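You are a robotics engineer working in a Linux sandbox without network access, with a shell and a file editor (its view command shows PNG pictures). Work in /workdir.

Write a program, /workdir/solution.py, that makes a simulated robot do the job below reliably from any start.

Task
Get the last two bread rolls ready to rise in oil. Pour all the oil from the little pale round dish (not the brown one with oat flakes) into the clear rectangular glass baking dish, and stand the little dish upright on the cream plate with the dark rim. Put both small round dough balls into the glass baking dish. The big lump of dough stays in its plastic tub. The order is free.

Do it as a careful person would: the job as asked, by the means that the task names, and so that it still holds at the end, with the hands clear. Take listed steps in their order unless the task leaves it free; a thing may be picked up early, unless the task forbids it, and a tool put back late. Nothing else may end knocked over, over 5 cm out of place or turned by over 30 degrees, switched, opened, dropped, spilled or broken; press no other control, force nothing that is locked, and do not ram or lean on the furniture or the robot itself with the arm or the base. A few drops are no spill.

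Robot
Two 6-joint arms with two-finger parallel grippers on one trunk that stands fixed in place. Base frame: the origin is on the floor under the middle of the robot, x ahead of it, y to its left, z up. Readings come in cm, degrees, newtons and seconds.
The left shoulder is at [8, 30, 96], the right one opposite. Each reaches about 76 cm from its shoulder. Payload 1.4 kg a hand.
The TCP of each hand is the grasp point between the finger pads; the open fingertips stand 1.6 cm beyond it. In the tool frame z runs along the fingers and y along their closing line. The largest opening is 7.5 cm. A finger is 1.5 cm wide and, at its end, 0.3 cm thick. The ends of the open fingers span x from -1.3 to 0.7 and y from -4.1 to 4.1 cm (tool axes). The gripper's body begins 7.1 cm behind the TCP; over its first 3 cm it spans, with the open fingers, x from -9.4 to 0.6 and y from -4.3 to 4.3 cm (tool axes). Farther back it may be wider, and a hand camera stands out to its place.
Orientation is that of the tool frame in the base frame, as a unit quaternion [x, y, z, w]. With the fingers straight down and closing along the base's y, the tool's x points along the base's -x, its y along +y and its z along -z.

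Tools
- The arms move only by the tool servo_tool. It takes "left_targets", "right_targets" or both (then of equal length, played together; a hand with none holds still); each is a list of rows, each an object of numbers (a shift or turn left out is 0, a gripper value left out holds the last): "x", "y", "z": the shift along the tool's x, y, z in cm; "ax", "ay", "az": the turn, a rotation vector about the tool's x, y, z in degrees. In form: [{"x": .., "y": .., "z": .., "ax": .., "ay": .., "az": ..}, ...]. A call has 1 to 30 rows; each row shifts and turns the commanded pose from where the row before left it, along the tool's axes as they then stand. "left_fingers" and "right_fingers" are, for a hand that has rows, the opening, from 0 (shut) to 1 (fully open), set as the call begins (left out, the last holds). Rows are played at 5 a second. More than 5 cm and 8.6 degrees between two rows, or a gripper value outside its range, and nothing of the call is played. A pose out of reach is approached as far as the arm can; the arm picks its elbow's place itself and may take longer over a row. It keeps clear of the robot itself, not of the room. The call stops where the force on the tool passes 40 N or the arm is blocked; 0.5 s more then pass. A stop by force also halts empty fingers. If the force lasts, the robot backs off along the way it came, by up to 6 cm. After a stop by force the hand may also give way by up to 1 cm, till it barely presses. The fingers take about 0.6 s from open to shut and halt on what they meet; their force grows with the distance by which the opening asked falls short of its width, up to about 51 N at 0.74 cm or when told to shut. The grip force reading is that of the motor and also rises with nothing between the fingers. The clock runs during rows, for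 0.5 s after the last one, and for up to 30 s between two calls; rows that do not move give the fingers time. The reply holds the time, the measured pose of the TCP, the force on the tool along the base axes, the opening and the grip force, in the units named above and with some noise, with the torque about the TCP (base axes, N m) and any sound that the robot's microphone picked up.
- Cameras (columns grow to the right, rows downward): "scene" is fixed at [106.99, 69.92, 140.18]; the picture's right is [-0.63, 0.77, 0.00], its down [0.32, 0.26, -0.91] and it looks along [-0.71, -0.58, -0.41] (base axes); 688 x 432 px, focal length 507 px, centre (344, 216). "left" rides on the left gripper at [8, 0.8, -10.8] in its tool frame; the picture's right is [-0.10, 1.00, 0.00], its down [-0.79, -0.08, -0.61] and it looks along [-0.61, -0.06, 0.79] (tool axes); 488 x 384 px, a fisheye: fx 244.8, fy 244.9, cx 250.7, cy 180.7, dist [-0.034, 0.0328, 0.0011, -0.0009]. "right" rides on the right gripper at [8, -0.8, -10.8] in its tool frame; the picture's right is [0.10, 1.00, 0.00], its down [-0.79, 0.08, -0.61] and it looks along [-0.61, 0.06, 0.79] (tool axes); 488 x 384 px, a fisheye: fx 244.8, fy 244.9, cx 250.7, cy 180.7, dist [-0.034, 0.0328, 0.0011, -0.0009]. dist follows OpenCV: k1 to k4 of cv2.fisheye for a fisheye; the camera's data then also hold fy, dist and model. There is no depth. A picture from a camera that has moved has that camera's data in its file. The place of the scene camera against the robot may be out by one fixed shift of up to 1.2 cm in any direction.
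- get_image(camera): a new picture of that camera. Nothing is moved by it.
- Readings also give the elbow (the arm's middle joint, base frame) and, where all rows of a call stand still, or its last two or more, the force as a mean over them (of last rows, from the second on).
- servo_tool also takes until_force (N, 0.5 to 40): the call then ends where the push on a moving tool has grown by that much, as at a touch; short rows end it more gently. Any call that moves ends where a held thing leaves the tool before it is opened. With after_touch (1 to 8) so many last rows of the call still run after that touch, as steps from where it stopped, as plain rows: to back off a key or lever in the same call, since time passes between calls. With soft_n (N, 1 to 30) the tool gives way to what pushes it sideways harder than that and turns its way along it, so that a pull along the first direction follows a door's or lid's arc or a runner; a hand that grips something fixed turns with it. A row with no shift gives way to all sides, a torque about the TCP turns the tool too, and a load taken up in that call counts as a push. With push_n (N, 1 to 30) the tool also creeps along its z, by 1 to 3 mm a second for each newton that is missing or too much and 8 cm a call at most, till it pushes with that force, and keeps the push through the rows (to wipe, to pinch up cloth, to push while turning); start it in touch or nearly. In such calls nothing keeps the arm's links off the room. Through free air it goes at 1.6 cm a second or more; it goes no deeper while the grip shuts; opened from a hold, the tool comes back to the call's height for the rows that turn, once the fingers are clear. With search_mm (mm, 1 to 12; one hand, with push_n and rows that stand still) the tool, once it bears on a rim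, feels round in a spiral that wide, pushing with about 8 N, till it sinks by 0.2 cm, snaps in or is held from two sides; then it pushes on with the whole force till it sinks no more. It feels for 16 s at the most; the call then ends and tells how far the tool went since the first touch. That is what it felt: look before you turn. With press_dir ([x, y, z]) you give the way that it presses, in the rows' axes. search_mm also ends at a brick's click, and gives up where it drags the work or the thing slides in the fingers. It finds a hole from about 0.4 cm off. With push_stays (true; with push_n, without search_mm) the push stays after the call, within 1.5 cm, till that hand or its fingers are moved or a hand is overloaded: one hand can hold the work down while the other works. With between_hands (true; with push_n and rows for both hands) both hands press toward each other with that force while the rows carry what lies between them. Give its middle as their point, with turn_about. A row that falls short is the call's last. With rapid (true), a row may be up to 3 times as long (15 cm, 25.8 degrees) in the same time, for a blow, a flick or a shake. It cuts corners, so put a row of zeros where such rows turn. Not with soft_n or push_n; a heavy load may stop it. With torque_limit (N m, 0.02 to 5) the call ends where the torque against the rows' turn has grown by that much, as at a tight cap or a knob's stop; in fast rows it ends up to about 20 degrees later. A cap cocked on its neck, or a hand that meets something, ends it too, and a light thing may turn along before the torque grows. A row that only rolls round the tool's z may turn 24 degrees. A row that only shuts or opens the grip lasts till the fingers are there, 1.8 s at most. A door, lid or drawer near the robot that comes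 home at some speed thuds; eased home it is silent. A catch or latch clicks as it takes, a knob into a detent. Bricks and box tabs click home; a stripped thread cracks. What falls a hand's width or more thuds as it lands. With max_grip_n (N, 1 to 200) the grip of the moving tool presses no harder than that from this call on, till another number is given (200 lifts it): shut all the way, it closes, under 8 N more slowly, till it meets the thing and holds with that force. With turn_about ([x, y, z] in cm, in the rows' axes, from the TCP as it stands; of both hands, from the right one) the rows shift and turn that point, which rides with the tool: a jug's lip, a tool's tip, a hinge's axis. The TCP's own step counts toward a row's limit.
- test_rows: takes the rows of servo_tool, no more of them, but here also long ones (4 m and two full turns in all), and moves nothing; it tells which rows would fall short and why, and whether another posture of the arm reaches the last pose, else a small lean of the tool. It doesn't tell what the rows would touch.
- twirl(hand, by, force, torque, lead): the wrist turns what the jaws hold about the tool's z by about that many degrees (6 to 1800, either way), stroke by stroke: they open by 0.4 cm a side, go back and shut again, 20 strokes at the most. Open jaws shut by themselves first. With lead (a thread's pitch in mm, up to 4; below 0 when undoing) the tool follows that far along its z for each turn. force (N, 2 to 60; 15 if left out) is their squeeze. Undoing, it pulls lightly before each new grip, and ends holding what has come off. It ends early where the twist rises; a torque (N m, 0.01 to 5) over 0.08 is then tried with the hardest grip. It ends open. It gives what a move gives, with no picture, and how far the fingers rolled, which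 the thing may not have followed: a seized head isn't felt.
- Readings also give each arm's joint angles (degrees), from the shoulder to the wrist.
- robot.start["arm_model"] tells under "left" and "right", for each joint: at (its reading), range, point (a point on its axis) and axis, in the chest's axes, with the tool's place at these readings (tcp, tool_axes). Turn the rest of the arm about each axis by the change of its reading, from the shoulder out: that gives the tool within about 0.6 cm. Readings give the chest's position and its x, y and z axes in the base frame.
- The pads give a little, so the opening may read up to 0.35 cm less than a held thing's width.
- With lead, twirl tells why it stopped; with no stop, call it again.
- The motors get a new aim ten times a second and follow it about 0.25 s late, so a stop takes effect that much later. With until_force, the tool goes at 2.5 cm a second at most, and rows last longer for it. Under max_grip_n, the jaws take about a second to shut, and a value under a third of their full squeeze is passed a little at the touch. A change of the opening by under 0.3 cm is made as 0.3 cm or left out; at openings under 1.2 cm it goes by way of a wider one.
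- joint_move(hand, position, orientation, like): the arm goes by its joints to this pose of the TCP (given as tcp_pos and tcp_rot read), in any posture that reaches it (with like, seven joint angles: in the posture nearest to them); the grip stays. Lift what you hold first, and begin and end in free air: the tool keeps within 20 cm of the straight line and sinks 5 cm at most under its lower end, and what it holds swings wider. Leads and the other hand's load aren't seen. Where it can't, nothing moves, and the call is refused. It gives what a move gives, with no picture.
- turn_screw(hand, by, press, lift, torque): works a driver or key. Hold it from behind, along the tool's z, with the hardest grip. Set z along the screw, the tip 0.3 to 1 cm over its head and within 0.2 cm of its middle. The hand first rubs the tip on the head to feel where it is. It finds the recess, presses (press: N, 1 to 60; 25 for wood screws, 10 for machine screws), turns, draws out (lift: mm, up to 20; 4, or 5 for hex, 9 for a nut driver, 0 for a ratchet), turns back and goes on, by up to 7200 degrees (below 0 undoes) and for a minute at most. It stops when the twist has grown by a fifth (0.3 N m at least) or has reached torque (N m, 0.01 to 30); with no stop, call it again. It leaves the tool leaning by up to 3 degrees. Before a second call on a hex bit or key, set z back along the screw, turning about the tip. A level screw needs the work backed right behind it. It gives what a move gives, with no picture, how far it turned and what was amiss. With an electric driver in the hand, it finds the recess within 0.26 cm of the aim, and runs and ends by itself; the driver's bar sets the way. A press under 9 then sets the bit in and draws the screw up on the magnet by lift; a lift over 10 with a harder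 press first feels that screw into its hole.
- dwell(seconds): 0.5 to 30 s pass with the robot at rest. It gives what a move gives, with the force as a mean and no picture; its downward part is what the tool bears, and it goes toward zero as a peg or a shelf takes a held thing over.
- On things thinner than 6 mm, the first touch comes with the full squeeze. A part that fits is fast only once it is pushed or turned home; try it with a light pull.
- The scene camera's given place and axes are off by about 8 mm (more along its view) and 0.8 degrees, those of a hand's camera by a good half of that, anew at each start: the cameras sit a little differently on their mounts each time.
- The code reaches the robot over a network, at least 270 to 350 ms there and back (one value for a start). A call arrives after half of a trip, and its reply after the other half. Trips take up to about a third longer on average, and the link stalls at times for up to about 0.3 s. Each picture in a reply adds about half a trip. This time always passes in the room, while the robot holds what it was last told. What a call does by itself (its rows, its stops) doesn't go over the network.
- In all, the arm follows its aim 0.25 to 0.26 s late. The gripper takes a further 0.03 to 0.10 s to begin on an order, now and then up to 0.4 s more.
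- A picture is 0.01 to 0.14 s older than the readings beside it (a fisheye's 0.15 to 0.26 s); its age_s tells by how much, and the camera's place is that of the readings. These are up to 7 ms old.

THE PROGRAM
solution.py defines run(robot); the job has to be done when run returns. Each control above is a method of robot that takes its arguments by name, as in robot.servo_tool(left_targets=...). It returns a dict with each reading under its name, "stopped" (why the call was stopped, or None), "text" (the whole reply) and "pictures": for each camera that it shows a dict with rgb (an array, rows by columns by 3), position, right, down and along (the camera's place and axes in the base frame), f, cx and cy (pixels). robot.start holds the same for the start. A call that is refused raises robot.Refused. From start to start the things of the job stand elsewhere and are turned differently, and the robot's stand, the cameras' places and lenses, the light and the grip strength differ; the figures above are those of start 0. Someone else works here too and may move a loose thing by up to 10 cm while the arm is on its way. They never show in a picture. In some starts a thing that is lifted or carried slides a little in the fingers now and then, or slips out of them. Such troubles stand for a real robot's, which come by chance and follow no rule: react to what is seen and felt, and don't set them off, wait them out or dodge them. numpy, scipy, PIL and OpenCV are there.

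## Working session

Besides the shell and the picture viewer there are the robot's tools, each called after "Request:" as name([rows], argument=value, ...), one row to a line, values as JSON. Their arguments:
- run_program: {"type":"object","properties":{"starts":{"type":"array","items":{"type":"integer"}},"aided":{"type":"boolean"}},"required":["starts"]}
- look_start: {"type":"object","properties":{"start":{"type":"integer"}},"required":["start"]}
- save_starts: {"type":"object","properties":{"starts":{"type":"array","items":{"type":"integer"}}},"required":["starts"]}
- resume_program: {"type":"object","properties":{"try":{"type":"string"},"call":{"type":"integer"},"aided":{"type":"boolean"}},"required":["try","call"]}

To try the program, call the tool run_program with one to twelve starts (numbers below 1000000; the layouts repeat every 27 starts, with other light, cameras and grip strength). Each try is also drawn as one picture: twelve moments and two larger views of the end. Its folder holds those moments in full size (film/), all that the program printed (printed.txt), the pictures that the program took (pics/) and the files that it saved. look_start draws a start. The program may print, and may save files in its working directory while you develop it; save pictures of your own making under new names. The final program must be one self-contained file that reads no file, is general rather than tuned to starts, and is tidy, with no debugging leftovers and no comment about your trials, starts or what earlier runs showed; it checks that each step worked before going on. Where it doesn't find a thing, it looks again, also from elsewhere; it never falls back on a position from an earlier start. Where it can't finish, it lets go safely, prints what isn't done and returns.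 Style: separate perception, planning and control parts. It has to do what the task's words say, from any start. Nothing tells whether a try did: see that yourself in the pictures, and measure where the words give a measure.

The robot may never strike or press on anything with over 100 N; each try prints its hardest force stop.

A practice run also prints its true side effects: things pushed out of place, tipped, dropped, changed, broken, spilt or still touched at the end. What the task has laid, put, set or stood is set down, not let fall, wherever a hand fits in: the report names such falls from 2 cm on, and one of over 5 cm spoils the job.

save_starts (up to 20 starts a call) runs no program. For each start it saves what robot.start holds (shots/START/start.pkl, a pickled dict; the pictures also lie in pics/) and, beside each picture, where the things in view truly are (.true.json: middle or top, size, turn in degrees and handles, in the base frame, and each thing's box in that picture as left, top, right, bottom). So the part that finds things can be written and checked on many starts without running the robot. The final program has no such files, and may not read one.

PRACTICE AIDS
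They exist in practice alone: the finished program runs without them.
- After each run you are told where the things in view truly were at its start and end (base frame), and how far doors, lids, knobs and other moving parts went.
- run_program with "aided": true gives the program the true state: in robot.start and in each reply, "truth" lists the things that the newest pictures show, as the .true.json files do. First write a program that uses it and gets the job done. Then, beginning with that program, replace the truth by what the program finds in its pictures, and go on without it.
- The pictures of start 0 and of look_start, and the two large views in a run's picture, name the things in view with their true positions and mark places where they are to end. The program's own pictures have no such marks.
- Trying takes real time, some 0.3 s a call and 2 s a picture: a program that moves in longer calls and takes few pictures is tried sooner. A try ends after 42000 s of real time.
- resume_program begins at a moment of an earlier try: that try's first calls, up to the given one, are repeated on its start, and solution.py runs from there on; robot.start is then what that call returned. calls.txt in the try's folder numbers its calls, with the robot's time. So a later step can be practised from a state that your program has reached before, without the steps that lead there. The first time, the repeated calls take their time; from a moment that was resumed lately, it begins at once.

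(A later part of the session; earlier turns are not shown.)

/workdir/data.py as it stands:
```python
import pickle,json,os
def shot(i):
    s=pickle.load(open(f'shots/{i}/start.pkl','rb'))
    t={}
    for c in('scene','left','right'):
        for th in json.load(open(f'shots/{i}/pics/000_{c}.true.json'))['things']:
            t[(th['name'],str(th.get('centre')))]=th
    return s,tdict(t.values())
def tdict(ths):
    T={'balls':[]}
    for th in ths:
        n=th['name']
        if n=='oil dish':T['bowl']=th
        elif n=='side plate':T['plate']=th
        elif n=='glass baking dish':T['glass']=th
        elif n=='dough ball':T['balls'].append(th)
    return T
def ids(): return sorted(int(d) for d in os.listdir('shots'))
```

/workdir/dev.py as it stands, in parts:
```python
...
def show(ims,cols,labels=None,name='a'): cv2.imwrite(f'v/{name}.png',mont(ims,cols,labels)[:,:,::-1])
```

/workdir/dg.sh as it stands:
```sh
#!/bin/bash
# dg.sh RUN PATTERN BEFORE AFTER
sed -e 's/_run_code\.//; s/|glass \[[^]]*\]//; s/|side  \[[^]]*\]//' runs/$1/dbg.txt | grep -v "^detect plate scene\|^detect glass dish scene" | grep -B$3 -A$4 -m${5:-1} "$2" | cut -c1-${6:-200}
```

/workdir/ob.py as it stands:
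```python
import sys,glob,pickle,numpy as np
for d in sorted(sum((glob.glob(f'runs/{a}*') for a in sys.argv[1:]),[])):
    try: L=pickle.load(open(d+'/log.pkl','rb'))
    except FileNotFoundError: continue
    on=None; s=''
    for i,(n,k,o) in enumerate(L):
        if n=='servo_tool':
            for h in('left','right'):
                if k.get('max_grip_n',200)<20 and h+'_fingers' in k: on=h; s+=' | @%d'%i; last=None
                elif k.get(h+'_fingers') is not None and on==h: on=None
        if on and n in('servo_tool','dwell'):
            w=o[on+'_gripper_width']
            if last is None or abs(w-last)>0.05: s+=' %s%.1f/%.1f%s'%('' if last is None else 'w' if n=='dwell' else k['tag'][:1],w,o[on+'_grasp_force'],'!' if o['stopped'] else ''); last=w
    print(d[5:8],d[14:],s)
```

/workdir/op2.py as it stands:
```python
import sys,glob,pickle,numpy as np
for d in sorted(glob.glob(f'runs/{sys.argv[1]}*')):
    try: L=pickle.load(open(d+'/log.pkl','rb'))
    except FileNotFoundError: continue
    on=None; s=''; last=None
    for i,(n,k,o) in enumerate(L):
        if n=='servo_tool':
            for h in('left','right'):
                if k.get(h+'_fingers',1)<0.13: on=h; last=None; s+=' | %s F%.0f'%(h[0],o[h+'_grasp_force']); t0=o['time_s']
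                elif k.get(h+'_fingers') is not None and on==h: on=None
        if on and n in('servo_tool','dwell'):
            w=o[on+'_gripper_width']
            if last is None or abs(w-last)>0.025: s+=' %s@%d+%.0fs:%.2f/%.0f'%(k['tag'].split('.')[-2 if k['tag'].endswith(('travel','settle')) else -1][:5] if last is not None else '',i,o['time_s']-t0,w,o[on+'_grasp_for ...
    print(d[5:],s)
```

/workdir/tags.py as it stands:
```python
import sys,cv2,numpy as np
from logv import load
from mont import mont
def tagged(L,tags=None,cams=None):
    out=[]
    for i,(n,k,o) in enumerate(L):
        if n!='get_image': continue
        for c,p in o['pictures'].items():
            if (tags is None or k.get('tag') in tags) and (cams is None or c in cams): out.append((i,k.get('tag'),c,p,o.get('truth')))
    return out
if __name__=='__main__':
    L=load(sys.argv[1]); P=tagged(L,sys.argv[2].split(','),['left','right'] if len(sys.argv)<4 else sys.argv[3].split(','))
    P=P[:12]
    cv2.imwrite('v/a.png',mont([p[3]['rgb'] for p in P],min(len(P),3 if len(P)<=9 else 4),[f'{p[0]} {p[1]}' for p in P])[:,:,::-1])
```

Request:
run_program(starts=[52001,52002,52003,52004,52005,52006,52007,52008,52009,52010,52011,52012])

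```text
start 52001: the program ran to its end; ended at 292 s after 140 calls; force stops 0; side effects: none; picture: runs/041_start52001/film.png
truly, at the start (base frame, cm): oil dish middle [41.8, -6.4, 91.5], turned -75.0 degrees; glass baking dish middle [53.4, 24.3, 92.7], turned 2.0 degrees; side plate middle [62.0, 0.0, 90.9], turned -90.0 degrees; dough ball middle [60.9, 46.1, 91.5]; glass dish top [53.4, 24.3, 90.5], turned 2.0 degrees; dough ball middle [48.0, 45.9, 91.5]; right bench cupboard drawer middle [60.0, -25.0, 77.9], slid to 0.0 (shut 0.0, open 47.5)
truly, at the end (base frame, cm): oil dish middle [62.1, 0.2, 91.9], turned -33.0 degrees; glass baking dish middle [53.4, 24.3, 92.7], turned 2.0 degrees; side plate middle [62.0, 0.0, 90.9], turned -90.0 degrees; dough ball middle [48.3, 23.9, 92.1]; glass dish top [53.4, 24.3, 90.5], turned 2.0 degrees; dough ball middle [58.8, 24.1, 92.1]
truly, parts that move: right bench cupboard drawer slides from 0 (shut) to 475 (open) mm: 0 at the start, 0 to 0 on the way, 0 at the end; middle bench cupboard drawer slides from 0 (shut) to 475 (open) mm: 0 at the start, 0 to 0 on the way, 0 at the end; kitchen scale tare button slides from 0 (shut) to 2 (open) mm: -0 at the start, -0 to -0 on the way, -0 at the end
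the dough ball has moved; looking again

start 52002: the program ran to its end; ended at 229 s after 116 calls; force stops 0; side effects: none; picture: runs/041_start52002/film.png
truly, at the start (base frame, cm): oil dish middle [36.1, 9.3, 91.5], turned -84.0 degrees; glass baking dish middle [51.0, 30.0, 92.7], turned 0.0 degrees; side plate middle [57.0, 5.0, 90.9], turned -90.0 degrees; dough ball middle [55.9, 51.1, 91.5]; glass dish top [51.0, 30.0, 90.5], turned 0.0 degrees; dough ball middle [43.0, 50.9, 91.5]; middle bench cupboard drawer middle [55.0, 40.0, 77.9], slid to 0.0 (shut 0.0, open 47.5)
truly, at the end (base frame, cm): oil dish middle [56.8, 4.8, 91.9], turned -124.0 degrees; glass baking dish middle [51.0, 30.0, 92.7], turned 0.0 degrees; side plate middle [57.0, 5.0, 90.9], turned -90.0 degrees; dough ball middle [54.9, 31.5, 92.1]; glass dish top [51.0, 30.0, 90.5], turned 0.0 degrees; dough ball middle [44.7, 30.6, 92.1]
truly, parts that move: middle bench cupboard drawer slides from 0 (shut) to 475 (open) mm: 0 at the start, 0 to 0 on the way, 0 at the end; right bench cupboard drawer slides from 0 (shut) to 475 (open) mm: 0 at the start, 0 to 0 on the way, 0 at the end; kitchen scale tare button slides from 0 (shut) to 2 (open) mm: -0 at the start, -0 to -0 on the way, -0 at the end

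start 52003: the program ran to its end; ended at 273 s after 130 calls; force stops 0; side effects: none; picture: runs/041_start52003/film.png
truly, at the start (base frame, cm): oil dish middle [45.9, -10.7, 91.5], turned -3.0 degrees; glass baking dish middle [56.0, 25.0, 92.7], turned 0.0 degrees; side plate middle [62.0, 0.0, 90.9], turned -90.0 degrees; dough ball middle [60.9, 46.1, 91.5]; glass dish top [56.0, 25.0, 90.5], turned 0.0 degrees; dough ball middle [48.0, 45.9, 91.5]; right bench cupboard drawer middle [60.0, -25.0, 77.9], slid to 0.0 (shut 0.0, open 47.5)
truly, at the end (base frame, cm): oil dish middle [62.1, -0.2, 91.9], turned 25.0 degrees; glass baking dish middle [56.0, 25.0, 92.7], turned 0.0 degrees; side plate middle [62.0, 0.0, 90.9], turned -90.0 degrees; dough ball middle [48.3, 26.2, 92.1]; glass dish top [56.0, 25.0, 90.5], turned 0.0 degrees; dough ball middle [61.5, 26.2, 92.1]
truly, parts that move: right bench cupboard drawer slides from 0 (shut) to 475 (open) mm: 0 at the start, 0 to 0 on the way, 0 at the end; middle bench cupboard drawer slides from 0 (shut) to 475 (open) mm: 0 at the start, 0 to 0 on the way, 0 at the end; kitchen scale tare button slides from 0 (shut) to 2 (open) mm: -0 at the start, -0 to -0 on the way, -0 at the end

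start 52004: the program ran to its end; ended at 249 s after 125 calls; force stops 0; side effects: none; picture: runs/041_start52004/film.png
truly, at the start (base frame, cm): oil dish middle [46.6, 0.8, 91.5], turned -172.0 degrees; glass baking dish middle [53.5, 29.2, 92.7], turned 175.0 degrees; side plate middle [62.0, 0.0, 90.9], turned -90.0 degrees; dough ball middle [60.9, 46.1, 91.5]; glass dish top [53.5, 29.2, 90.5], turned 175.0 degrees; dough ball middle [48.0, 45.9, 91.5]; right bench cupboard drawer middle [60.0, -25.0, 77.9], slid to 0.0 (shut 0.0, open 47.5)
truly, at the end (base frame, cm): oil dish middle [62.3, -0.3, 91.9], turned -156.0 degrees; glass baking dish middle [53.5, 29.2, 92.7], turned 175.0 degrees; side plate middle [62.0, 0.0, 90.9], turned -90.0 degrees; dough ball middle [56.8, 29.3, 92.1]; glass dish top [53.5, 29.2, 90.5], turned 175.0 degrees; dough ball middle [48.5, 29.8, 92.1]
truly, parts that move: right bench cupboard drawer slides from 0 (shut) to 475 (open) mm: 0 at the start, 0 to 0 on the way, 0 at the end; middle bench cupboard drawer slides from 0 (shut) to 475 (open) mm: 0 at the start, 0 to 0 on the way, 0 at the end; kitchen scale tare button slides from 0 (shut) to 2 (open) mm: -0 at the start, -0 to -0 on the way, -0 at the end

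start 52005: the program ran to its end; ended at 243 s after 128 calls; force stops 0; side effects: none; picture: runs/041_start52005/film.png
truly, at the start (base frame, cm): oil dish middle [36.1, -14.0, 91.5], turned 47.0 degrees; glass baking dish middle [46.2, 20.5, 92.7], turned 177.0 degrees; side plate middle [57.0, -5.0, 90.9], turned -90.0 degrees; dough ball middle [55.9, 41.1, 91.5]; glass dish top [46.2, 20.5, 90.5], turned 177.0 degrees; dough ball middle [43.0, 40.9, 91.5]; right bench cupboard drawer middle [55.0, -30.0, 77.9], slid to 0.0 (shut 0.0, open 47.5); middle bench cupboard drawer middle [55.0, 30.0, 77.9], slid to 0.0 (shut 0.0, open 47.5)
truly, at the end (base frame, cm): oil dish middle [57.4, -5.2, 91.9], turned 93.0 degrees; glass baking dish middle [46.2, 20.5, 92.7], turned 177.0 degrees; side plate middle [57.0, -5.0, 90.9], turned -90.0 degrees; dough ball middle [47.7, 20.7, 92.1]; glass dish top [46.2, 20.5, 90.5], turned 177.0 degrees; dough ball middle [37.7, 21.2, 92.1]
truly, parts that move: right bench cupboard drawer slides from 0 (shut) to 475 (open) mm: 0 at the start, 0 to 0 on the way, 0 at the end; middle bench cupboard drawer slides from 0 (shut) to 475 (open) mm: 0 at the start, 0 to 0 on the way, 0 at the end; kitchen scale tare button slides from 0 (shut) to 2 (open) mm: -0 at the start, -0 to -0 on the way, -0 at the end

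start 52006: the program ran to its end; ended at 239 s after 124 calls; force stops 0; side effects: none; picture: runs/041_start52006/film.png
truly, at the start (base frame, cm): oil dish middle [39.4, -14.9, 91.5], turned -123.0 degrees; glass baking dish middle [52.6, 15.8, 92.7], turned 2.0 degrees; side plate middle [62.0, -10.0, 90.9], turned -90.0 degrees; dough ball middle [60.9, 36.1, 91.5]; glass dish top [52.6, 15.8, 90.5], turned 2.0 degrees; dough ball middle [48.0, 35.9, 91.5]; right bench cupboard drawer middle [60.0, -35.0, 77.9], slid to 0.0 (shut 0.0, open 47.5); middle bench cupboard drawer middle [60.0, 25.0, 77.9], slid to 0.0 (shut 0.0, open 47.5)
truly, at the end (base frame, cm): oil dish middle [61.9, -10.3, 91.9], turned -135.0 degrees; glass baking dish middle [52.6, 15.8, 92.7], turned 2.0 degrees; side plate middle [62.0, -10.0, 90.9], turned -90.0 degrees; dough ball middle [56.2, 15.0, 92.1]; glass dish top [52.6, 15.8, 90.5], turned 2.0 degrees; dough ball middle [46.0, 14.5, 92.1]
truly, parts that move: right bench cupboard drawer slides from 0 (shut) to 475 (open) mm: 0 at the start, 0 to 0 on the way, 0 at the end; middle bench cupboard drawer slides from 0 (shut) to 475 (open) mm: 0 at the start, 0 to 0 on the way, 0 at the end; kitchen scale tare button slides from 0 (shut) to 2 (open) mm: -0 at the start, -0 to -0 on the way, -0 at the end

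start 52007: the program ran to its end; ended at 265 s after 127 calls; force stops 0; side effects: none; picture: runs/041_start52007/film.png
truly, at the start (base frame, cm): oil dish middle [46.4, -0.9, 91.5], turned 14.0 degrees; glass baking dish middle [51.8, 26.5, 92.7], turned -166.0 degrees; side plate middle [62.0, 0.0, 90.9], turned -90.0 degrees; dough ball middle [60.9, 46.1, 91.5]; glass dish top [51.8, 26.5, 90.5], turned -166.0 degrees; dough ball middle [48.0, 45.9, 91.5]; right bench cupboard drawer middle [60.0, -25.0, 77.9], slid to 0.0 (shut 0.0, open 47.5)
truly, at the end (base frame, cm): oil dish middle [62.0, -0.2, 91.9], turned 2.0 degrees; glass baking dish middle [51.8, 26.5, 92.7], turned -166.0 degrees; side plate middle [62.0, 0.0, 90.9], turned -90.0 degrees; dough ball middle [42.7, 25.2, 92.1]; glass dish top [51.8, 26.5, 90.5], turned -166.0 degrees; dough ball middle [56.8, 28.0, 92.0]
truly, parts that move: right bench cupboard drawer slides from 0 (shut) to 475 (open) mm: 0 at the start, 0 to 0 on the way, 0 at the end; middle bench cupboard drawer slides from 0 (shut) to 475 (open) mm: 0 at the start, 0 to 0 on the way, 0 at the end; kitchen scale tare button slides from 0 (shut) to 2 (open) mm: -0 at the start, -0 to -0 on the way, -0 at the end

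start 52008: the program ran to its end; ended at 254 s after 121 calls; force stops 0; side effects: none; picture: runs/041_start52008/film.png
truly, at the start (base frame, cm): oil dish middle [42.8, -11.2, 91.5], turned 175.0 degrees; glass baking dish middle [52.9, 20.3, 92.7], turned -6.0 degrees; side plate middle [62.0, -5.0, 90.9], turned -90.0 degrees; dough ball middle [60.9, 41.1, 91.5]; glass dish top [52.9, 20.3, 90.5], turned -6.0 degrees; dough ball middle [48.0, 40.9, 91.5]; right bench cupboard drawer middle [60.0, -30.0, 77.9], slid to 0.0 (shut 0.0, open 47.5)
truly, at the end (base frame, cm): oil dish middle [61.5, -4.7, 91.9], turned -131.0 degrees; glass baking dish middle [52.9, 20.3, 92.7], turned -6.0 degrees; side plate middle [62.0, -5.0, 90.9], turned -90.0 degrees; dough ball middle [46.5, 21.2, 92.1]; glass dish top [52.9, 20.3, 90.5], turned -6.0 degrees; dough ball middle [59.4, 19.6, 92.1]
truly, parts that move: right bench cupboard drawer slides from 0 (shut) to 475 (open) mm: 0 at the start, 0 to 0 on the way, 0 at the end; middle bench cupboard drawer slides from 0 (shut) to 475 (open) mm: 0 at the start, 0 to 0 on the way, 0 at the end; kitchen scale tare button slides from 0 (shut) to 2 (open) mm: -0 at the start, -0 to -0 on the way, -0 at the end

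start 52009: the program ran to its end; ended at 239 s after 123 calls; force stops 0; side effects: none; picture: runs/041_start52009/film.png
truly, at the start (base frame, cm): oil dish middle [40.5, -10.7, 91.5], turned 40.0 degrees; glass baking dish middle [52.5, 14.8, 92.7], turned 178.0 degrees; side plate middle [62.0, -10.0, 90.9], turned -90.0 degrees; dough ball middle [60.9, 36.1, 91.5]; glass dish top [52.5, 14.8, 90.5], turned 178.0 degrees; dough ball middle [48.0, 35.9, 91.5]; right bench cupboard drawer middle [60.0, -35.0, 77.9], slid to 0.0 (shut 0.0, open 47.5); middle bench cupboard drawer middle [60.0, 25.0, 77.9], slid to 0.0 (shut 0.0, open 47.5)
truly, at the end (base frame, cm): oil dish middle [62.2, -9.9, 91.9], turned 22.0 degrees; glass baking dish middle [52.5, 14.8, 92.7], turned 178.0 degrees; side plate middle [62.0, -10.0, 90.9], turned -90.0 degrees; dough ball middle [55.2, 14.9, 92.0]; glass dish top [52.5, 14.8, 90.5], turned 178.0 degrees; dough ball middle [45.5, 14.8, 92.1]
truly, parts that move: right bench cupboard drawer slides from 0 (shut) to 475 (open) mm: 0 at the start, 0 to 0 on the way, 0 at the end; middle bench cupboard drawer slides from 0 (shut) to 475 (open) mm: 0 at the start, 0 to 0 on the way, 0 at the end; kitchen scale tare button slides from 0 (shut) to 2 (open) mm: -0 at the start, -0 to -0 on the way, -0 at the end

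start 52010: the program ran to its end; ended at 240 s after 118 calls; force stops 0; side effects: none; picture: runs/041_start52010/film.png
truly, at the start (base frame, cm): oil dish middle [40.2, -10.6, 91.5], turned 158.0 degrees; glass baking dish middle [51.0, 25.0, 92.7], turned 0.0 degrees; side plate middle [57.0, 0.0, 90.9], turned -90.0 degrees; dough ball middle [55.9, 46.1, 91.5]; glass dish top [51.0, 25.0, 90.5], turned 0.0 degrees; dough ball middle [43.0, 45.9, 91.5]; middle bench cupboard drawer middle [55.0, 35.0, 77.9], slid to 0.0 (shut 0.0, open 47.5)
truly, at the end (base frame, cm): oil dish middle [57.3, 0.2, 91.9], turned -146.0 degrees; glass baking dish middle [51.0, 25.0, 92.7], turned 0.0 degrees; side plate middle [57.0, 0.0, 90.9], turned -90.0 degrees; dough ball middle [43.6, 24.2, 92.1]; glass dish top [51.0, 25.0, 90.5], turned 0.0 degrees; dough ball middle [56.2, 24.2, 92.1]; middle bench cupboard drawer middle [55.0, 35.0, 77.9], slid to 0.0 (shut 0.0, open 47.5)
truly, parts that move: middle bench cupboard drawer slides from 0 (shut) to 475 (open) mm: 0 at the start, 0 to 0 on the way, 0 at the end; right bench cupboard drawer slides from 0 (shut) to 475 (open) mm: 0 at the start, 0 to 0 on the way, 0 at the end; kitchen scale tare button slides from 0 (shut) to 2 (open) mm: -0 at the start, -0 to -0 on the way, -0 at the end

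start 52011: the program ran to its end; ended at 335 s after 169 calls; force stops 0; side effects: none; picture: runs/041_start52011/film.png
truly, at the start (base frame, cm): oil dish middle [41.2, -5.2, 91.5], turned -102.0 degrees; glass baking dish middle [50.0, 23.8, 92.7], turned 179.0 degrees; side plate middle [57.0, 0.0, 90.9], turned -90.0 degrees; dough ball middle [55.9, 46.1, 91.5]; glass dish top [50.0, 23.8, 90.5], turned 179.0 degrees; dough ball middle [43.0, 45.9, 91.5]; middle bench cupboard drawer middle [55.0, 35.0, 77.9], slid to 0.0 (shut 0.0, open 47.5)
truly, at the end (base frame, cm): oil dish middle [57.0, 0.3, 91.9], turned -27.0 degrees; glass baking dish middle [50.0, 23.8, 92.7], turned 179.0 degrees; side plate middle [57.0, 0.0, 90.9], turned -90.0 degrees; dough ball middle [54.7, 23.3, 92.1]; glass dish top [50.0, 23.8, 90.5], turned 179.0 degrees; dough ball middle [42.3, 23.4, 92.1]; middle bench cupboard drawer middle [55.0, 35.0, 77.9], slid to 0.0 (shut 0.0, open 47.5)
truly, parts that move: middle bench cupboard drawer slides from 0 (shut) to 475 (open) mm: 0 at the start, 0 to 0 on the way, 0 at the end; right bench cupboard drawer slides from 0 (shut) to 475 (open) mm: 0 at the start, 0 to 0 on the way, 0 at the end; kitchen scale tare button slides from 0 (shut) to 2 (open) mm: -0 at the start, -0 to -0 on the way, -0 at the end
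the oil dish has slid down in the fingers; looking again

start 52012: the program ran to its end; ended at 241 s after 126 calls; force stops 0; side effects: none; picture: runs/041_start52012/film.png
truly, at the start (base frame, cm): oil dish middle [51.1, -11.3, 91.5], turned 92.0 degrees; glass baking dish middle [56.4, 12.4, 92.7], turned 173.0 degrees; side plate middle [67.0, -15.0, 90.9], turned -90.0 degrees; dough ball middle [65.9, 31.1, 91.5]; glass dish top [56.4, 12.4, 90.5], turned 173.0 degrees; dough ball middle [53.0, 30.9, 91.5]; middle bench cupboard drawer middle [65.0, 20.0, 77.9], slid to 0.0 (shut 0.0, open 47.5); right bench cupboard drawer middle [65.0, -40.0, 77.9], slid to 0.0 (shut 0.0, open 47.5)
truly, at the end (base frame, cm): oil dish middle [67.0, -14.9, 91.9], turned 72.0 degrees; glass baking dish middle [56.4, 12.4, 92.7], turned 173.0 degrees; side plate middle [67.0, -15.0, 90.9], turned -90.0 degrees; dough ball middle [48.5, 13.1, 92.1]; glass dish top [56.4, 12.4, 90.5], turned 173.0 degrees; dough ball middle [61.2, 11.3, 92.1]
truly, parts that move: middle bench cupboard drawer slides from 0 (shut) to 475 (open) mm: 0 at the start, 0 to 0 on the way, 0 at the end; right bench cupboard drawer slides from 0 (shut) to 475 (open) mm: 0 at the start, 0 to 0 on the way, 0 at the end; kitchen scale tare button slides from 0 (shut) to 2 (open) mm: -0 at the start, -0 to -0 on the way, -0 at the end
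```

```bash
cd /workdir; grep -h "oil tint" runs/041*/dbg.txt | tr '\n' ' '; echo; python op2.py 041 | cut -c1-150; python ob.py 041; ./dg.sh 041_start52001 "ball has moved" 9 0 1 200; python -c "
from dev import *
ims=[];lab=[]
for d in sorted(glob.glob('runs/041*')):
    ims.append(cv2.resize(cv2.imread(sorted(glob.glob(d+'/film/*'))[-1])[:,:,::-1],(480,301))); lab.append(d[14:])
show(ims,4,lab)"
```

```text
oil tint 2.2785254 oil tint 0.52259755 oil tint 0.5772128 oil tint 0.74459803 oil tint 0.15829444 oil tint 0.82706356 oil tint 0.115924 oil tint 0.42603445 oil tint 1.7992835 oil tint 1.0098515 oil tint 0.34950706 oil tint 1.1871866 
041_start52001  | l F60 @23+0s:0.96/60 touch@50+60s:0.93/60
041_start52002  | l F50 @21+0s:1.02/50 pick_@23+2s:0.99/51 pour@29+15s:0.96/51 pour@39+44s:0.93/51 stand@44+53s:0.90/51
041_start52003  | l F53 @23+0s:0.96/53 pick_@26+4s:0.93/53
041_start52004  | l F57 @22+0s:1.06/57 pick_@24+2s:1.01/57 pour@34+31s:0.97/57
041_start52005  | l F58 @26+0s:0.98/58 pick_@29+4s:0.95/58
041_start52006  | r F57 @23+0s:1.00/57 pick_@25+2s:0.97/57 pick_@28+8s:0.92/57 pour@41+37s:0.82/57
041_start52007  | l F57 @23+0s:1.04/57 pick_@25+2s:1.01/57
041_start52008  | l F59 @23+0s:0.99/59 pour@34+26s:0.95/59
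041_start52009  | r F56 @23+0s:1.03/56 pour@34+24s:0.99/55 stand@41+46s:0.91/55
041_start52010  | l F54 @22+0s:1.07/54 pick_@24+2s:0.99/53
041_start52011  | l F52 @24+0s:1.01/52 pick_@26+2s:0.97/52 pick_@29+8s:0.68/52 | l F52 @65+0s:1.08/52 pick_@67+2s:1.01/52 pour@80+29s:0.90/52 pour@81+
041_start52012  | r F51 @22+0s:1.09/51 pick_@24+2s:1.06/51 pour@30+14s:1.02/52 stand@43+48s:0.99/52
041 52001  | @78 4.0/0.7 w3.6/0.8 | @127 4.2/1.2 w3.8/0.9
041 52002  | @74 4.0/1.0 w3.6/0.8 | @103 4.2/0.4 w3.8/0.9
041 52003  | @82 4.0/0.5 w3.6/1.1 | @118 4.2/1.4 d3.8/1.2
041 52004  | @81 4.0/0.9 w3.6/1.6 | @111 4.3/0.7 w3.9/1.2
041 52005  | @82 4.0/0.6 w3.6/1.0 | @114 4.6/0.3 w4.2/0.9 w3.9/1.1
041 52006  | @81 4.0/0.3 w3.6/0.5 | @111 4.2/1.2 w3.8/1.4
041 52007  | @79 3.6/1.2 | @114 4.3/1.0 w3.6/1.2
041 52008  | @75 4.0/0.4 w3.6/0.7 l3.2/1.1 | @107 4.2/0.5 w3.9/1.1
041 52009  | @80 3.6/1.1 | @110 4.4/0.9 w4.0/1.0
041 52010  | @75 3.8/1.6 d3.4/1.2 | @104 4.6/1.1 w4.4/0.8 d4.1/0.6
041 52011  | @125 3.7/1.7 l3.3/0.8 | @156 4.4/1.0 d4.0/1.3
041 52012  | @83 3.6/1.0 d3.3/0.9 | @114 4.4/0.9 d4.0/1.5
ball pick [-15.  40.   0.] room 2.9 lift -0.1 margin 44.8 sight 8.8
  left t=217.8 aim [60.61 46.33 99.98] lag [-0.1  -0.16  0.27] [ 0.3 -0.1  0.2] open 6.80 F [-1.3, -0.4, -0.8] 
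PIC #101 left do_balls.pick_ball.hover_over_ball 
detect dough ball hand [('0.77*', [60.4, 46.1, 0.0]), ('0.77', [60.2, 46.1, 0.0]), ('0.77', [60.3, 46.1, 0.0])] [-0.    0.07] [60.4  46.13 91.88]
PIC #102 scene pick_ball.hover_over_ball.glance 
  left t=221.3 aim [60.79 46.29 95.85] lag [-0.03 -0.07 -0.81] [-0.   1.1  0.2] open 6.80 F [9.9, 4.2, 3.3] 
  left t=222.6 aim [60.73 46.2  96.93] lag [-0.04 -0.13 -1.07] [-0.1  1.2  0. ] open 6.80 F [0.2, 0.5, -0.5] 
PIC #105 left pick_ball.lower_round_ball.spot_ball 
detect dough ball hand [('0.58c', [60.3, 46.1, 0.0]), ('0.58c', [60.4, 46.1, 0.0]), ('0.58c', [60.4, 46.1, 0.0])]
MISHAP the dough ball has moved
```

View /workdir/runs/041_start52004/film.png

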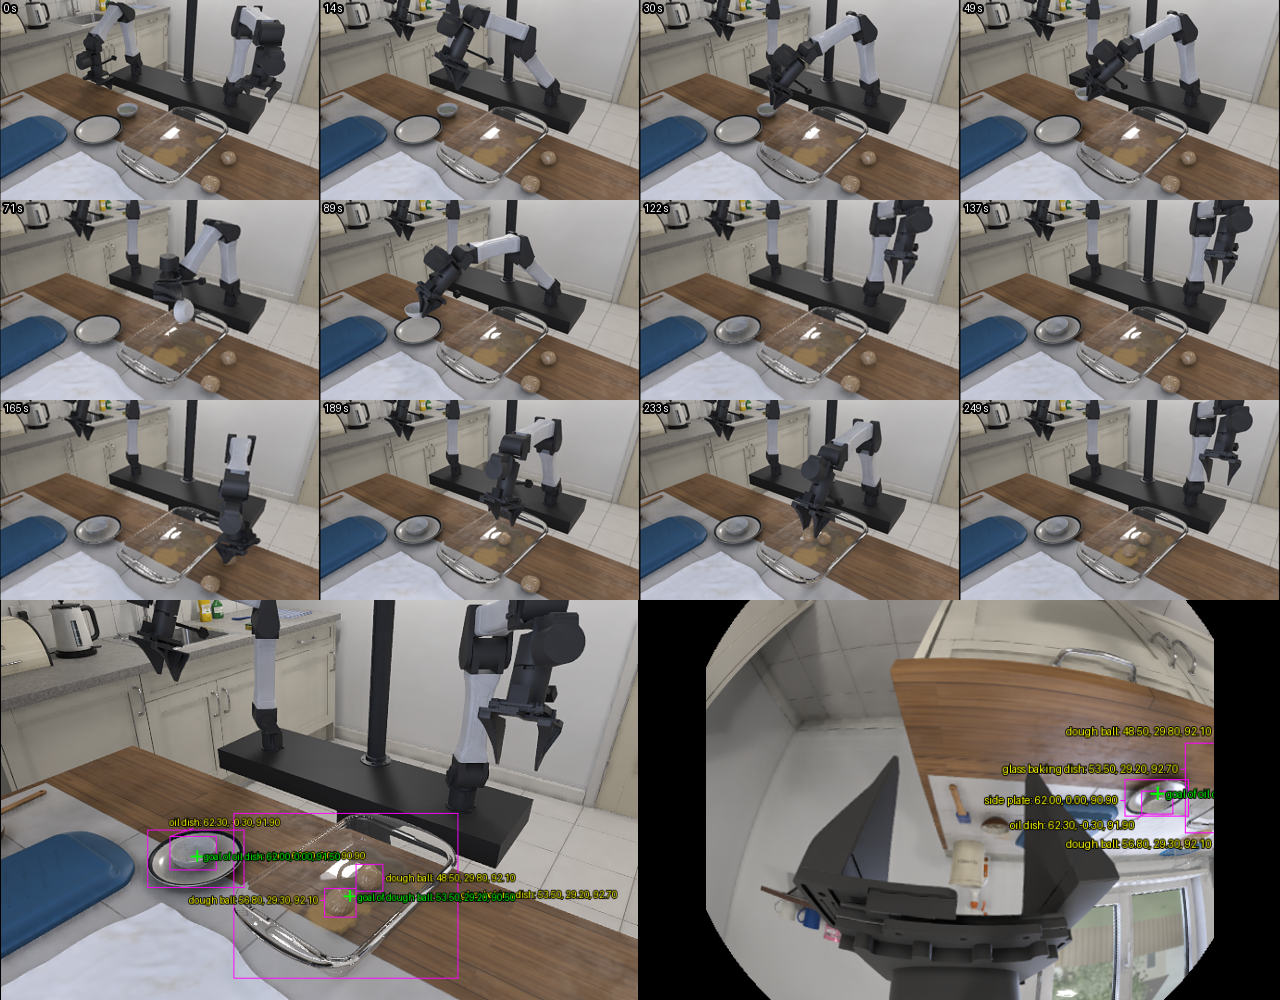

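```bash
cd /workdir && ls && wc -l src/*.py && cat mk.sh
```

```text
bench.py
bench2.py
cam.py
data.py
dev.py
dg.sh
ed.py
ev_anchor.py
ev_ballheld.py
ev_close.py
ev_feat.py
ev_feat2.py
ev_find.py
ev_glass.py
ev_glass2.py
ev_glass3.py
ev_hand.py
ev_held.py
ev_mount2.py
ev_plan.py
ev_pour.py
ev_scene.py
exp3.py
exp4.py
exp5.py
exp6.py
exp7.py
exp_grip.py
exp_grip2.py
fit_bowl.py
fit_finger.py
fit_glass.py
kin.py
logv.py
mk.sh
mk5.sh
mk6.sh
mk7.sh
mkexp.sh
mkexp4.py
mkf.py
mkoil.sh
mont.py
multi.py
ob.py
old
op.py
op2.py
op3.py
op4.py
osc.py
pics
pv.py
rec.py
rs.py
runs
shots
solution.py
src
start0
t1.py
t10.py
t11.py
t12.py
t13.py
t14.py
t15.py
t16.py
t17.py
t18.py
t19.py
t2.py
t20.py
t21.py
t3.py
t4.py
t5.py
t6.py
t7.py
t8.py
t9.py
tab.py
tags.py
v
  125 src/a_geom.py
  134 src/b0_view.py
  279 src/b1_find.py
  299 src/c_plan.py
  102 src/d_ctrl.py
  144 src/e_aided.py
  446 src/e_job.py
   30 src/z_dev.py
   42 src/z_fault.py
 1601 total
#!/bin/bash
cd /workdir
if [ "$1" = final ]; then cat src/a_geom.py src/b0_view.py src/b1_find.py src/c_plan.py src/d_ctrl.py src/e_job.py | grep -v '# DEBUG$' > solution.py
else cat src/a_geom.py src/b0_view.py src/b1_find.py src/c_plan.py src/d_ctrl.py src/e_job.py src/z_dev.py > solution.py; fi
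python -c "import solution" && wc -l solution.py
```

```bash
cd /workdir && cat src/a_geom.py src/b0_view.py
```

```text
"""Pours the oil into the glass dish, stands its little dish on the plate and lays both dough balls in the glass.

Perception fits the things' outlines to the edges in a picture, planning picks poses that are in reach and
clear of the dishes, control moves the arms through them, and the job checks each step before the next.
The little oil dish is called the bowl here. Lengths are in cm and angles in degrees, in the base frame.
"""
import itertools
from dataclasses import dataclass, field, replace

import cv2
import numpy as np
from scipy import ndimage, optimize
from scipy.spatial.transform import Rotation

# ======================================== Sizes and geometry ========================================

WORKTOP = 90.0
BOWL_RADIUS, BOWL_HEIGHT, BOWL_WALL, BOWL_SLOPE = 4.2, 3.0, 0.3, 14.0
PLATE_RADIUS, PLATE_HEIGHT, PLATE_FLOOR = 8.9, 1.9, 0.4
GLASS_RIM, GLASS_CORNER, GLASS_HANDLE = np.array([16.3, 11.2]), 4.0, 19.7
GLASS_HEIGHT, GLASS_FLOOR = 5.5, 0.5
BALL_RADIUS, BALL_MIDDLE = 2.45, 1.75
FULL_OPENING = 7.5
UP = np.array([0.0, 0.0, 1.0])
HANDS = ("left", "right")
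WORK_AREA = ((26.0, -40.0), (82.0, 64.0))


def rot(vector):
    return Rotation.from_rotvec(np.asarray(vector, float), degrees=True).as_matrix()


def rotvec(matrix):
    return Rotation.from_matrix(matrix).as_rotvec(degrees=True)


def pose(position=(0, 0, 0), axes=np.eye(3)):
    position, axes = np.asarray(position, float), np.asarray(axes, float)
    result = np.zeros(np.broadcast_shapes(position.shape[:-1], axes.shape[:-2]) + (4, 4))
    result[..., :3, :3], result[..., :3, 3], result[..., 3, 3] = axes, position, 1
    return result


def shifted(frame, shift):
    return pose(frame[..., :3, 3] + shift, frame[..., :3, :3])


def apply(frame, points):
    return np.asarray(points, float) @ np.swapaxes(frame[..., :3, :3], -1, -2) + frame[..., None, :3, 3]


def inverse(frame):
    return np.linalg.inv(frame)


def unit(vector):
    return vector / np.linalg.norm(vector, axis=-1, keepdims=True)


def distance(a, b):
    return float(np.hypot(a[0] - b[0], a[1] - b[1]))


def around(place, reach):
    return np.asarray(place[:2]) - reach, np.asarray(place[:2]) + reach


def in_work_area(place):
    return bool(np.all((place[:2] > WORK_AREA[0]) & (place[:2] < WORK_AREA[1])))


def tool_pose(readings, hand):
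    return pose(readings[hand + "_tcp_pos"], Rotation.from_quat(readings[hand + "_tcp_rot"]).as_matrix())


def grid(*axes):
    return np.array(list(itertools.product(*axes)), float)


def spin(degrees):
    return rot(np.multiply.outer(degrees, UP))


def tool_axes(heading, tilt, roll=0.0):
    """Fingers down, tilted toward the heading and rolled about themselves."""
    angles = np.stack(np.broadcast_arrays(heading, 180 - np.asarray(tilt, float), roll), -1)
    return Rotation.from_euler("ZYZ", angles, degrees=True).as_matrix()


def rounded_box_distance(points, half, corner):
    q = np.abs(points) - (np.asarray(half) - corner)
    return np.linalg.norm(np.maximum(q, 0), axis=-1) + np.minimum(q.max(-1), 0) - corner


def glass_frame(glass):
    return pose([glass[0], glass[1], WORKTOP], rot([0, 0, glass[2]]))


def depth_in_glass(places, glass):
    """How far inside the glass dish's rim these places lie, seen from above."""
    local = (np.asarray(places)[..., :2] - glass[:2]) @ rot([0, 0, glass[2]])[:2, :2]
    return -rounded_box_distance(local, GLASS_RIM, GLASS_CORNER)


@dataclass
class World:
    """Where the things were last seen: x and y, and for the glass dish also its turn."""
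    bowl: np.ndarray = None
    plate: np.ndarray = None
    glass: np.ndarray = None
    loose_balls: list = field(default_factory=list)
    laid_balls: list = field(default_factory=list)

    @property
    def balls(self):
        return self.loose_balls + [apply(glass_frame(self.glass), [place])[0] for place in self.laid_balls]

    def in_glass(self, place):
        return depth_in_glass(place, self.glass) > -1.0

    def add_laid_ball(self, place):
        """Keeps a ball's place in the glass dish's own frame, as it moves with the dish."""
        local = apply(inverse(glass_frame(self.glass)), [[*place[:2], WORKTOP]])[0]
        if all(distance(other, local) > 4.5 for other in self.laid_balls):
            self.laid_balls.append(local)


# =========================================== Perception ===========================================


class View:
    """One picture: its camera model, its colours and a map of its edges."""

    def __init__(self, picture):
        axes = np.column_stack([picture["right"], picture["down"], picture["along"]])
        self.frame = pose(picture["position"], rot(rotvec(axes)))
        self.focal = np.array([picture["f"], picture.get("fy", picture["f"])])
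        self.centre = np.array([picture["cx"], picture["cy"]]) - 0.5
        self.fisheye = picture.get("dist")
        self.hand = self.tool = None
        self.rgb = picture["rgb"]
        self.lab = cv2.cvtColor(self.rgb.astype(np.float32) / 255, cv2.COLOR_RGB2Lab)
        self.white = np.median(self.lab[self.lab[..., 0] >= np.percentile(self.lab[..., 0], 70)], 0)
        self.edges, self.blurred = thin_edges(self.lab), {}

    def project(self, points):
        local = (points - self.frame[:3, 3]) @ self.frame[:3, :3]
        radius = np.hypot(local[..., 0], local[..., 1]) + 1e-9
        if self.fisheye is None:
            scale = 1 / np.maximum(local[..., 2], 1e-3)
        else:
            angle = np.minimum(np.arctan2(radius, local[..., 2]), 1.6)
            scale = angle * np.polyval([*self.fisheye[::-1], 1], angle ** 2) / radius
        return local[..., :2] * scale[..., None] * self.focal + self.centre

    def eye_in(self, frame):
        return (inverse(frame) @ self.frame)[..., :3, 3]

    def match(self, segments, blur):
        """How well edges run along each set of short 3D segments: 1 at best, 0 by chance."""
        if blur not in self.blurred:
            edges = cv2.GaussianBlur(self.edges, None, blur) * np.float32(blur * np.sqrt(2 * np.pi))
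            edges /= np.maximum(1, np.linalg.norm(edges, axis=-1, keepdims=True))
            self.blurred[blur] = np.dstack([edges, np.ones_like(edges[..., 0])])
        ends = self.project(segments)
        x, y = np.moveaxis(ends[..., 1, :] - ends[..., 0, :], -1, 0)
        cosine, sine, in_view = np.moveaxis(sample(self.blurred[blur], ends.mean(-2)), -1, 0)
        along = (cosine * (y * y - x * x) - sine * 2 * x * y) / (x * x + y * y + 1e-9)
        return along.mean(-1) / (0.4 + 0.6 * in_view.mean(-1))

    def colours(self, points):
        """Lightness (1 is white), chroma and hue at these points, freed of the picture's colour cast."""
        lab = sample(self.lab, self.project(points))
        lightness = lab[:, 0] / self.white[0]
        a, b = np.median(lab[:, 1:] - np.outer(lightness, self.white[1:]), 0)
        return lightness, np.hypot(a, b), np.degrees(np.arctan2(b, a))


def sample(image, pixels):
    flat = pixels.reshape(-1, pixels.shape[-2], 2).astype(np.float32)
    parts = [cv2.remap(image, part, None, cv2.INTER_LINEAR) for part in np.array_split(flat, len(flat) // 30000 + 1)]
    return np.concatenate(parts).reshape(pixels.shape[:-1] + image.shape[2:])


def thin_edges(lab, faint=1.2):
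    """One-pixel colour edges as doubled-angle vectors, nearly independent of contrast."""
    smooth = cv2.GaussianBlur(lab * np.float32([1, 1.5, 1.5]), None, 0.9)
    dx, dy = (cv2.Sobel(smooth, -1, *order, scale=1 / 8) for order in ((1, 0), (0, 1)))
    doubled = (dx * dx - dy * dy + 2j * dx * dy).sum(-1)
    strength, angle = np.sqrt(np.abs(doubled)), np.angle(doubled)
    pixels = np.dstack(np.meshgrid(np.arange(lab.shape[1]), np.arange(lab.shape[0])))
    step = np.dstack([np.cos(angle / 2), np.sin(angle / 2)])
    crest = (strength >= sample(strength, pixels + step)) & (strength > sample(strength, pixels - step))
    weight = crest * strength ** 2 / (strength ** 2 + faint ** 2)
    return np.dstack([weight * np.cos(angle), weight * np.sin(angle)]).astype(np.float32)


def climb(score, guess, spread, blurs=(3.0, 2.0, 1.2), count=120, rounds=14):
    """Maximises score(batch of parameters, blur) by differential evolution, from coarse to fine."""
    random = np.random.default_rng(0)
    crowd = np.vstack([guess, guess + spread * random.standard_normal((count - 1, len(guess)))])
    for blur in blurs:
        values = score(crowd, blur)
        for _ in range(rounds):
            leaders = crowd[random.choice(np.argsort(-values)[:count // 6], count)]
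            first, second = crowd[random.integers(count, size=(2, count))]
            trials = crowd + random.uniform(0.3, 0.9, (count, 1)) * (leaders - crowd + first - second)
            results = score(trials, blur)
            better = results > values
            crowd[better], values[better] = trials[better], results[better]
    return crowd[np.argmax(values)], float(values.max())


def segments_of(points):
    return np.stack([points[:-1], points[1:]], 1)


def arc(radius, height, first=0.0, last=360.0, count=48):
    return segments_of(spin(np.linspace(first, last, count + 1)) @ np.array([radius, 0, height]))


def resampled(points, count, measure=None):
    steps = np.linalg.norm(np.diff(points if measure is None else measure, axis=0), axis=1)
    lengths = np.concatenate([[0], np.cumsum(steps)])
    wanted = np.linspace(0, lengths[-1], count + 1)
    return np.column_stack([np.interp(wanted, lengths, column) for column in points.T])


def placed(frames, segments):
    return apply(frames, segments.reshape(*segments.shape[:-3], -1, 3)).reshape(frames.shape[:-2] + segments.shape[-3:])


def silhouette(profile, eye, count):
    """Outline of a body of revolution with these (radius, height) rings, seen from the eye."""
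    points = np.concatenate([spin(np.arange(0, 360, 4.0)) @ [radius, 0, z] for radius, z in resampled(profile, 12)])
    across = unit(np.cross(UP, eye))
    seen = unit(points - eye) @ np.column_stack([across, np.cross(unit(eye), across)])
    hull = cv2.convexHull(seen.astype(np.float32), returnPoints=False)[:, 0]
    hull = np.append(hull, hull[0])
    return segments_of(resampled(points[hull], count, seen[hull]))


FINGER = np.array([[-4.1, 0, -3.5], [-0.87, 0, 1.39], [0.6, 0, 1.38], [0.6, 0.26, 1.38],
                   [0.44, 0.78, -0.91], [0.49, 2.2, -4.41], [0.9, 2.28, -6]])
PAD = np.array([-0.25, 0.0, 0.75])


def fit_mount(view, tool, opening):
    """Where the camera really sits on the hand, from the outline of its fingers."""
    legs = zip(FINGER, FINGER[1:], (10, 6, 2, 8, 10, 4))
    finger = np.concatenate([segments_of(np.linspace(a, b, count + 1)) for a, b, count in legs]) + [0, opening / 2, 0]
    outline = np.concatenate([finger, finger * [1, -1, 1]])

    def score(offsets, blur):
        frames = tool @ pose(offsets[:, :3], rot(offsets[:, 3:]))
        return view.match(placed(frames, outline), blur) - 0.016 * np.square(offsets).sum(1)

    offset, _ = climb(score, np.zeros(6), np.full(6, 0.5), (4.0, 2.0, 1.2))
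    return inverse(tool @ pose(offset[:3], rot(offset[3:]))) @ view.frame
```

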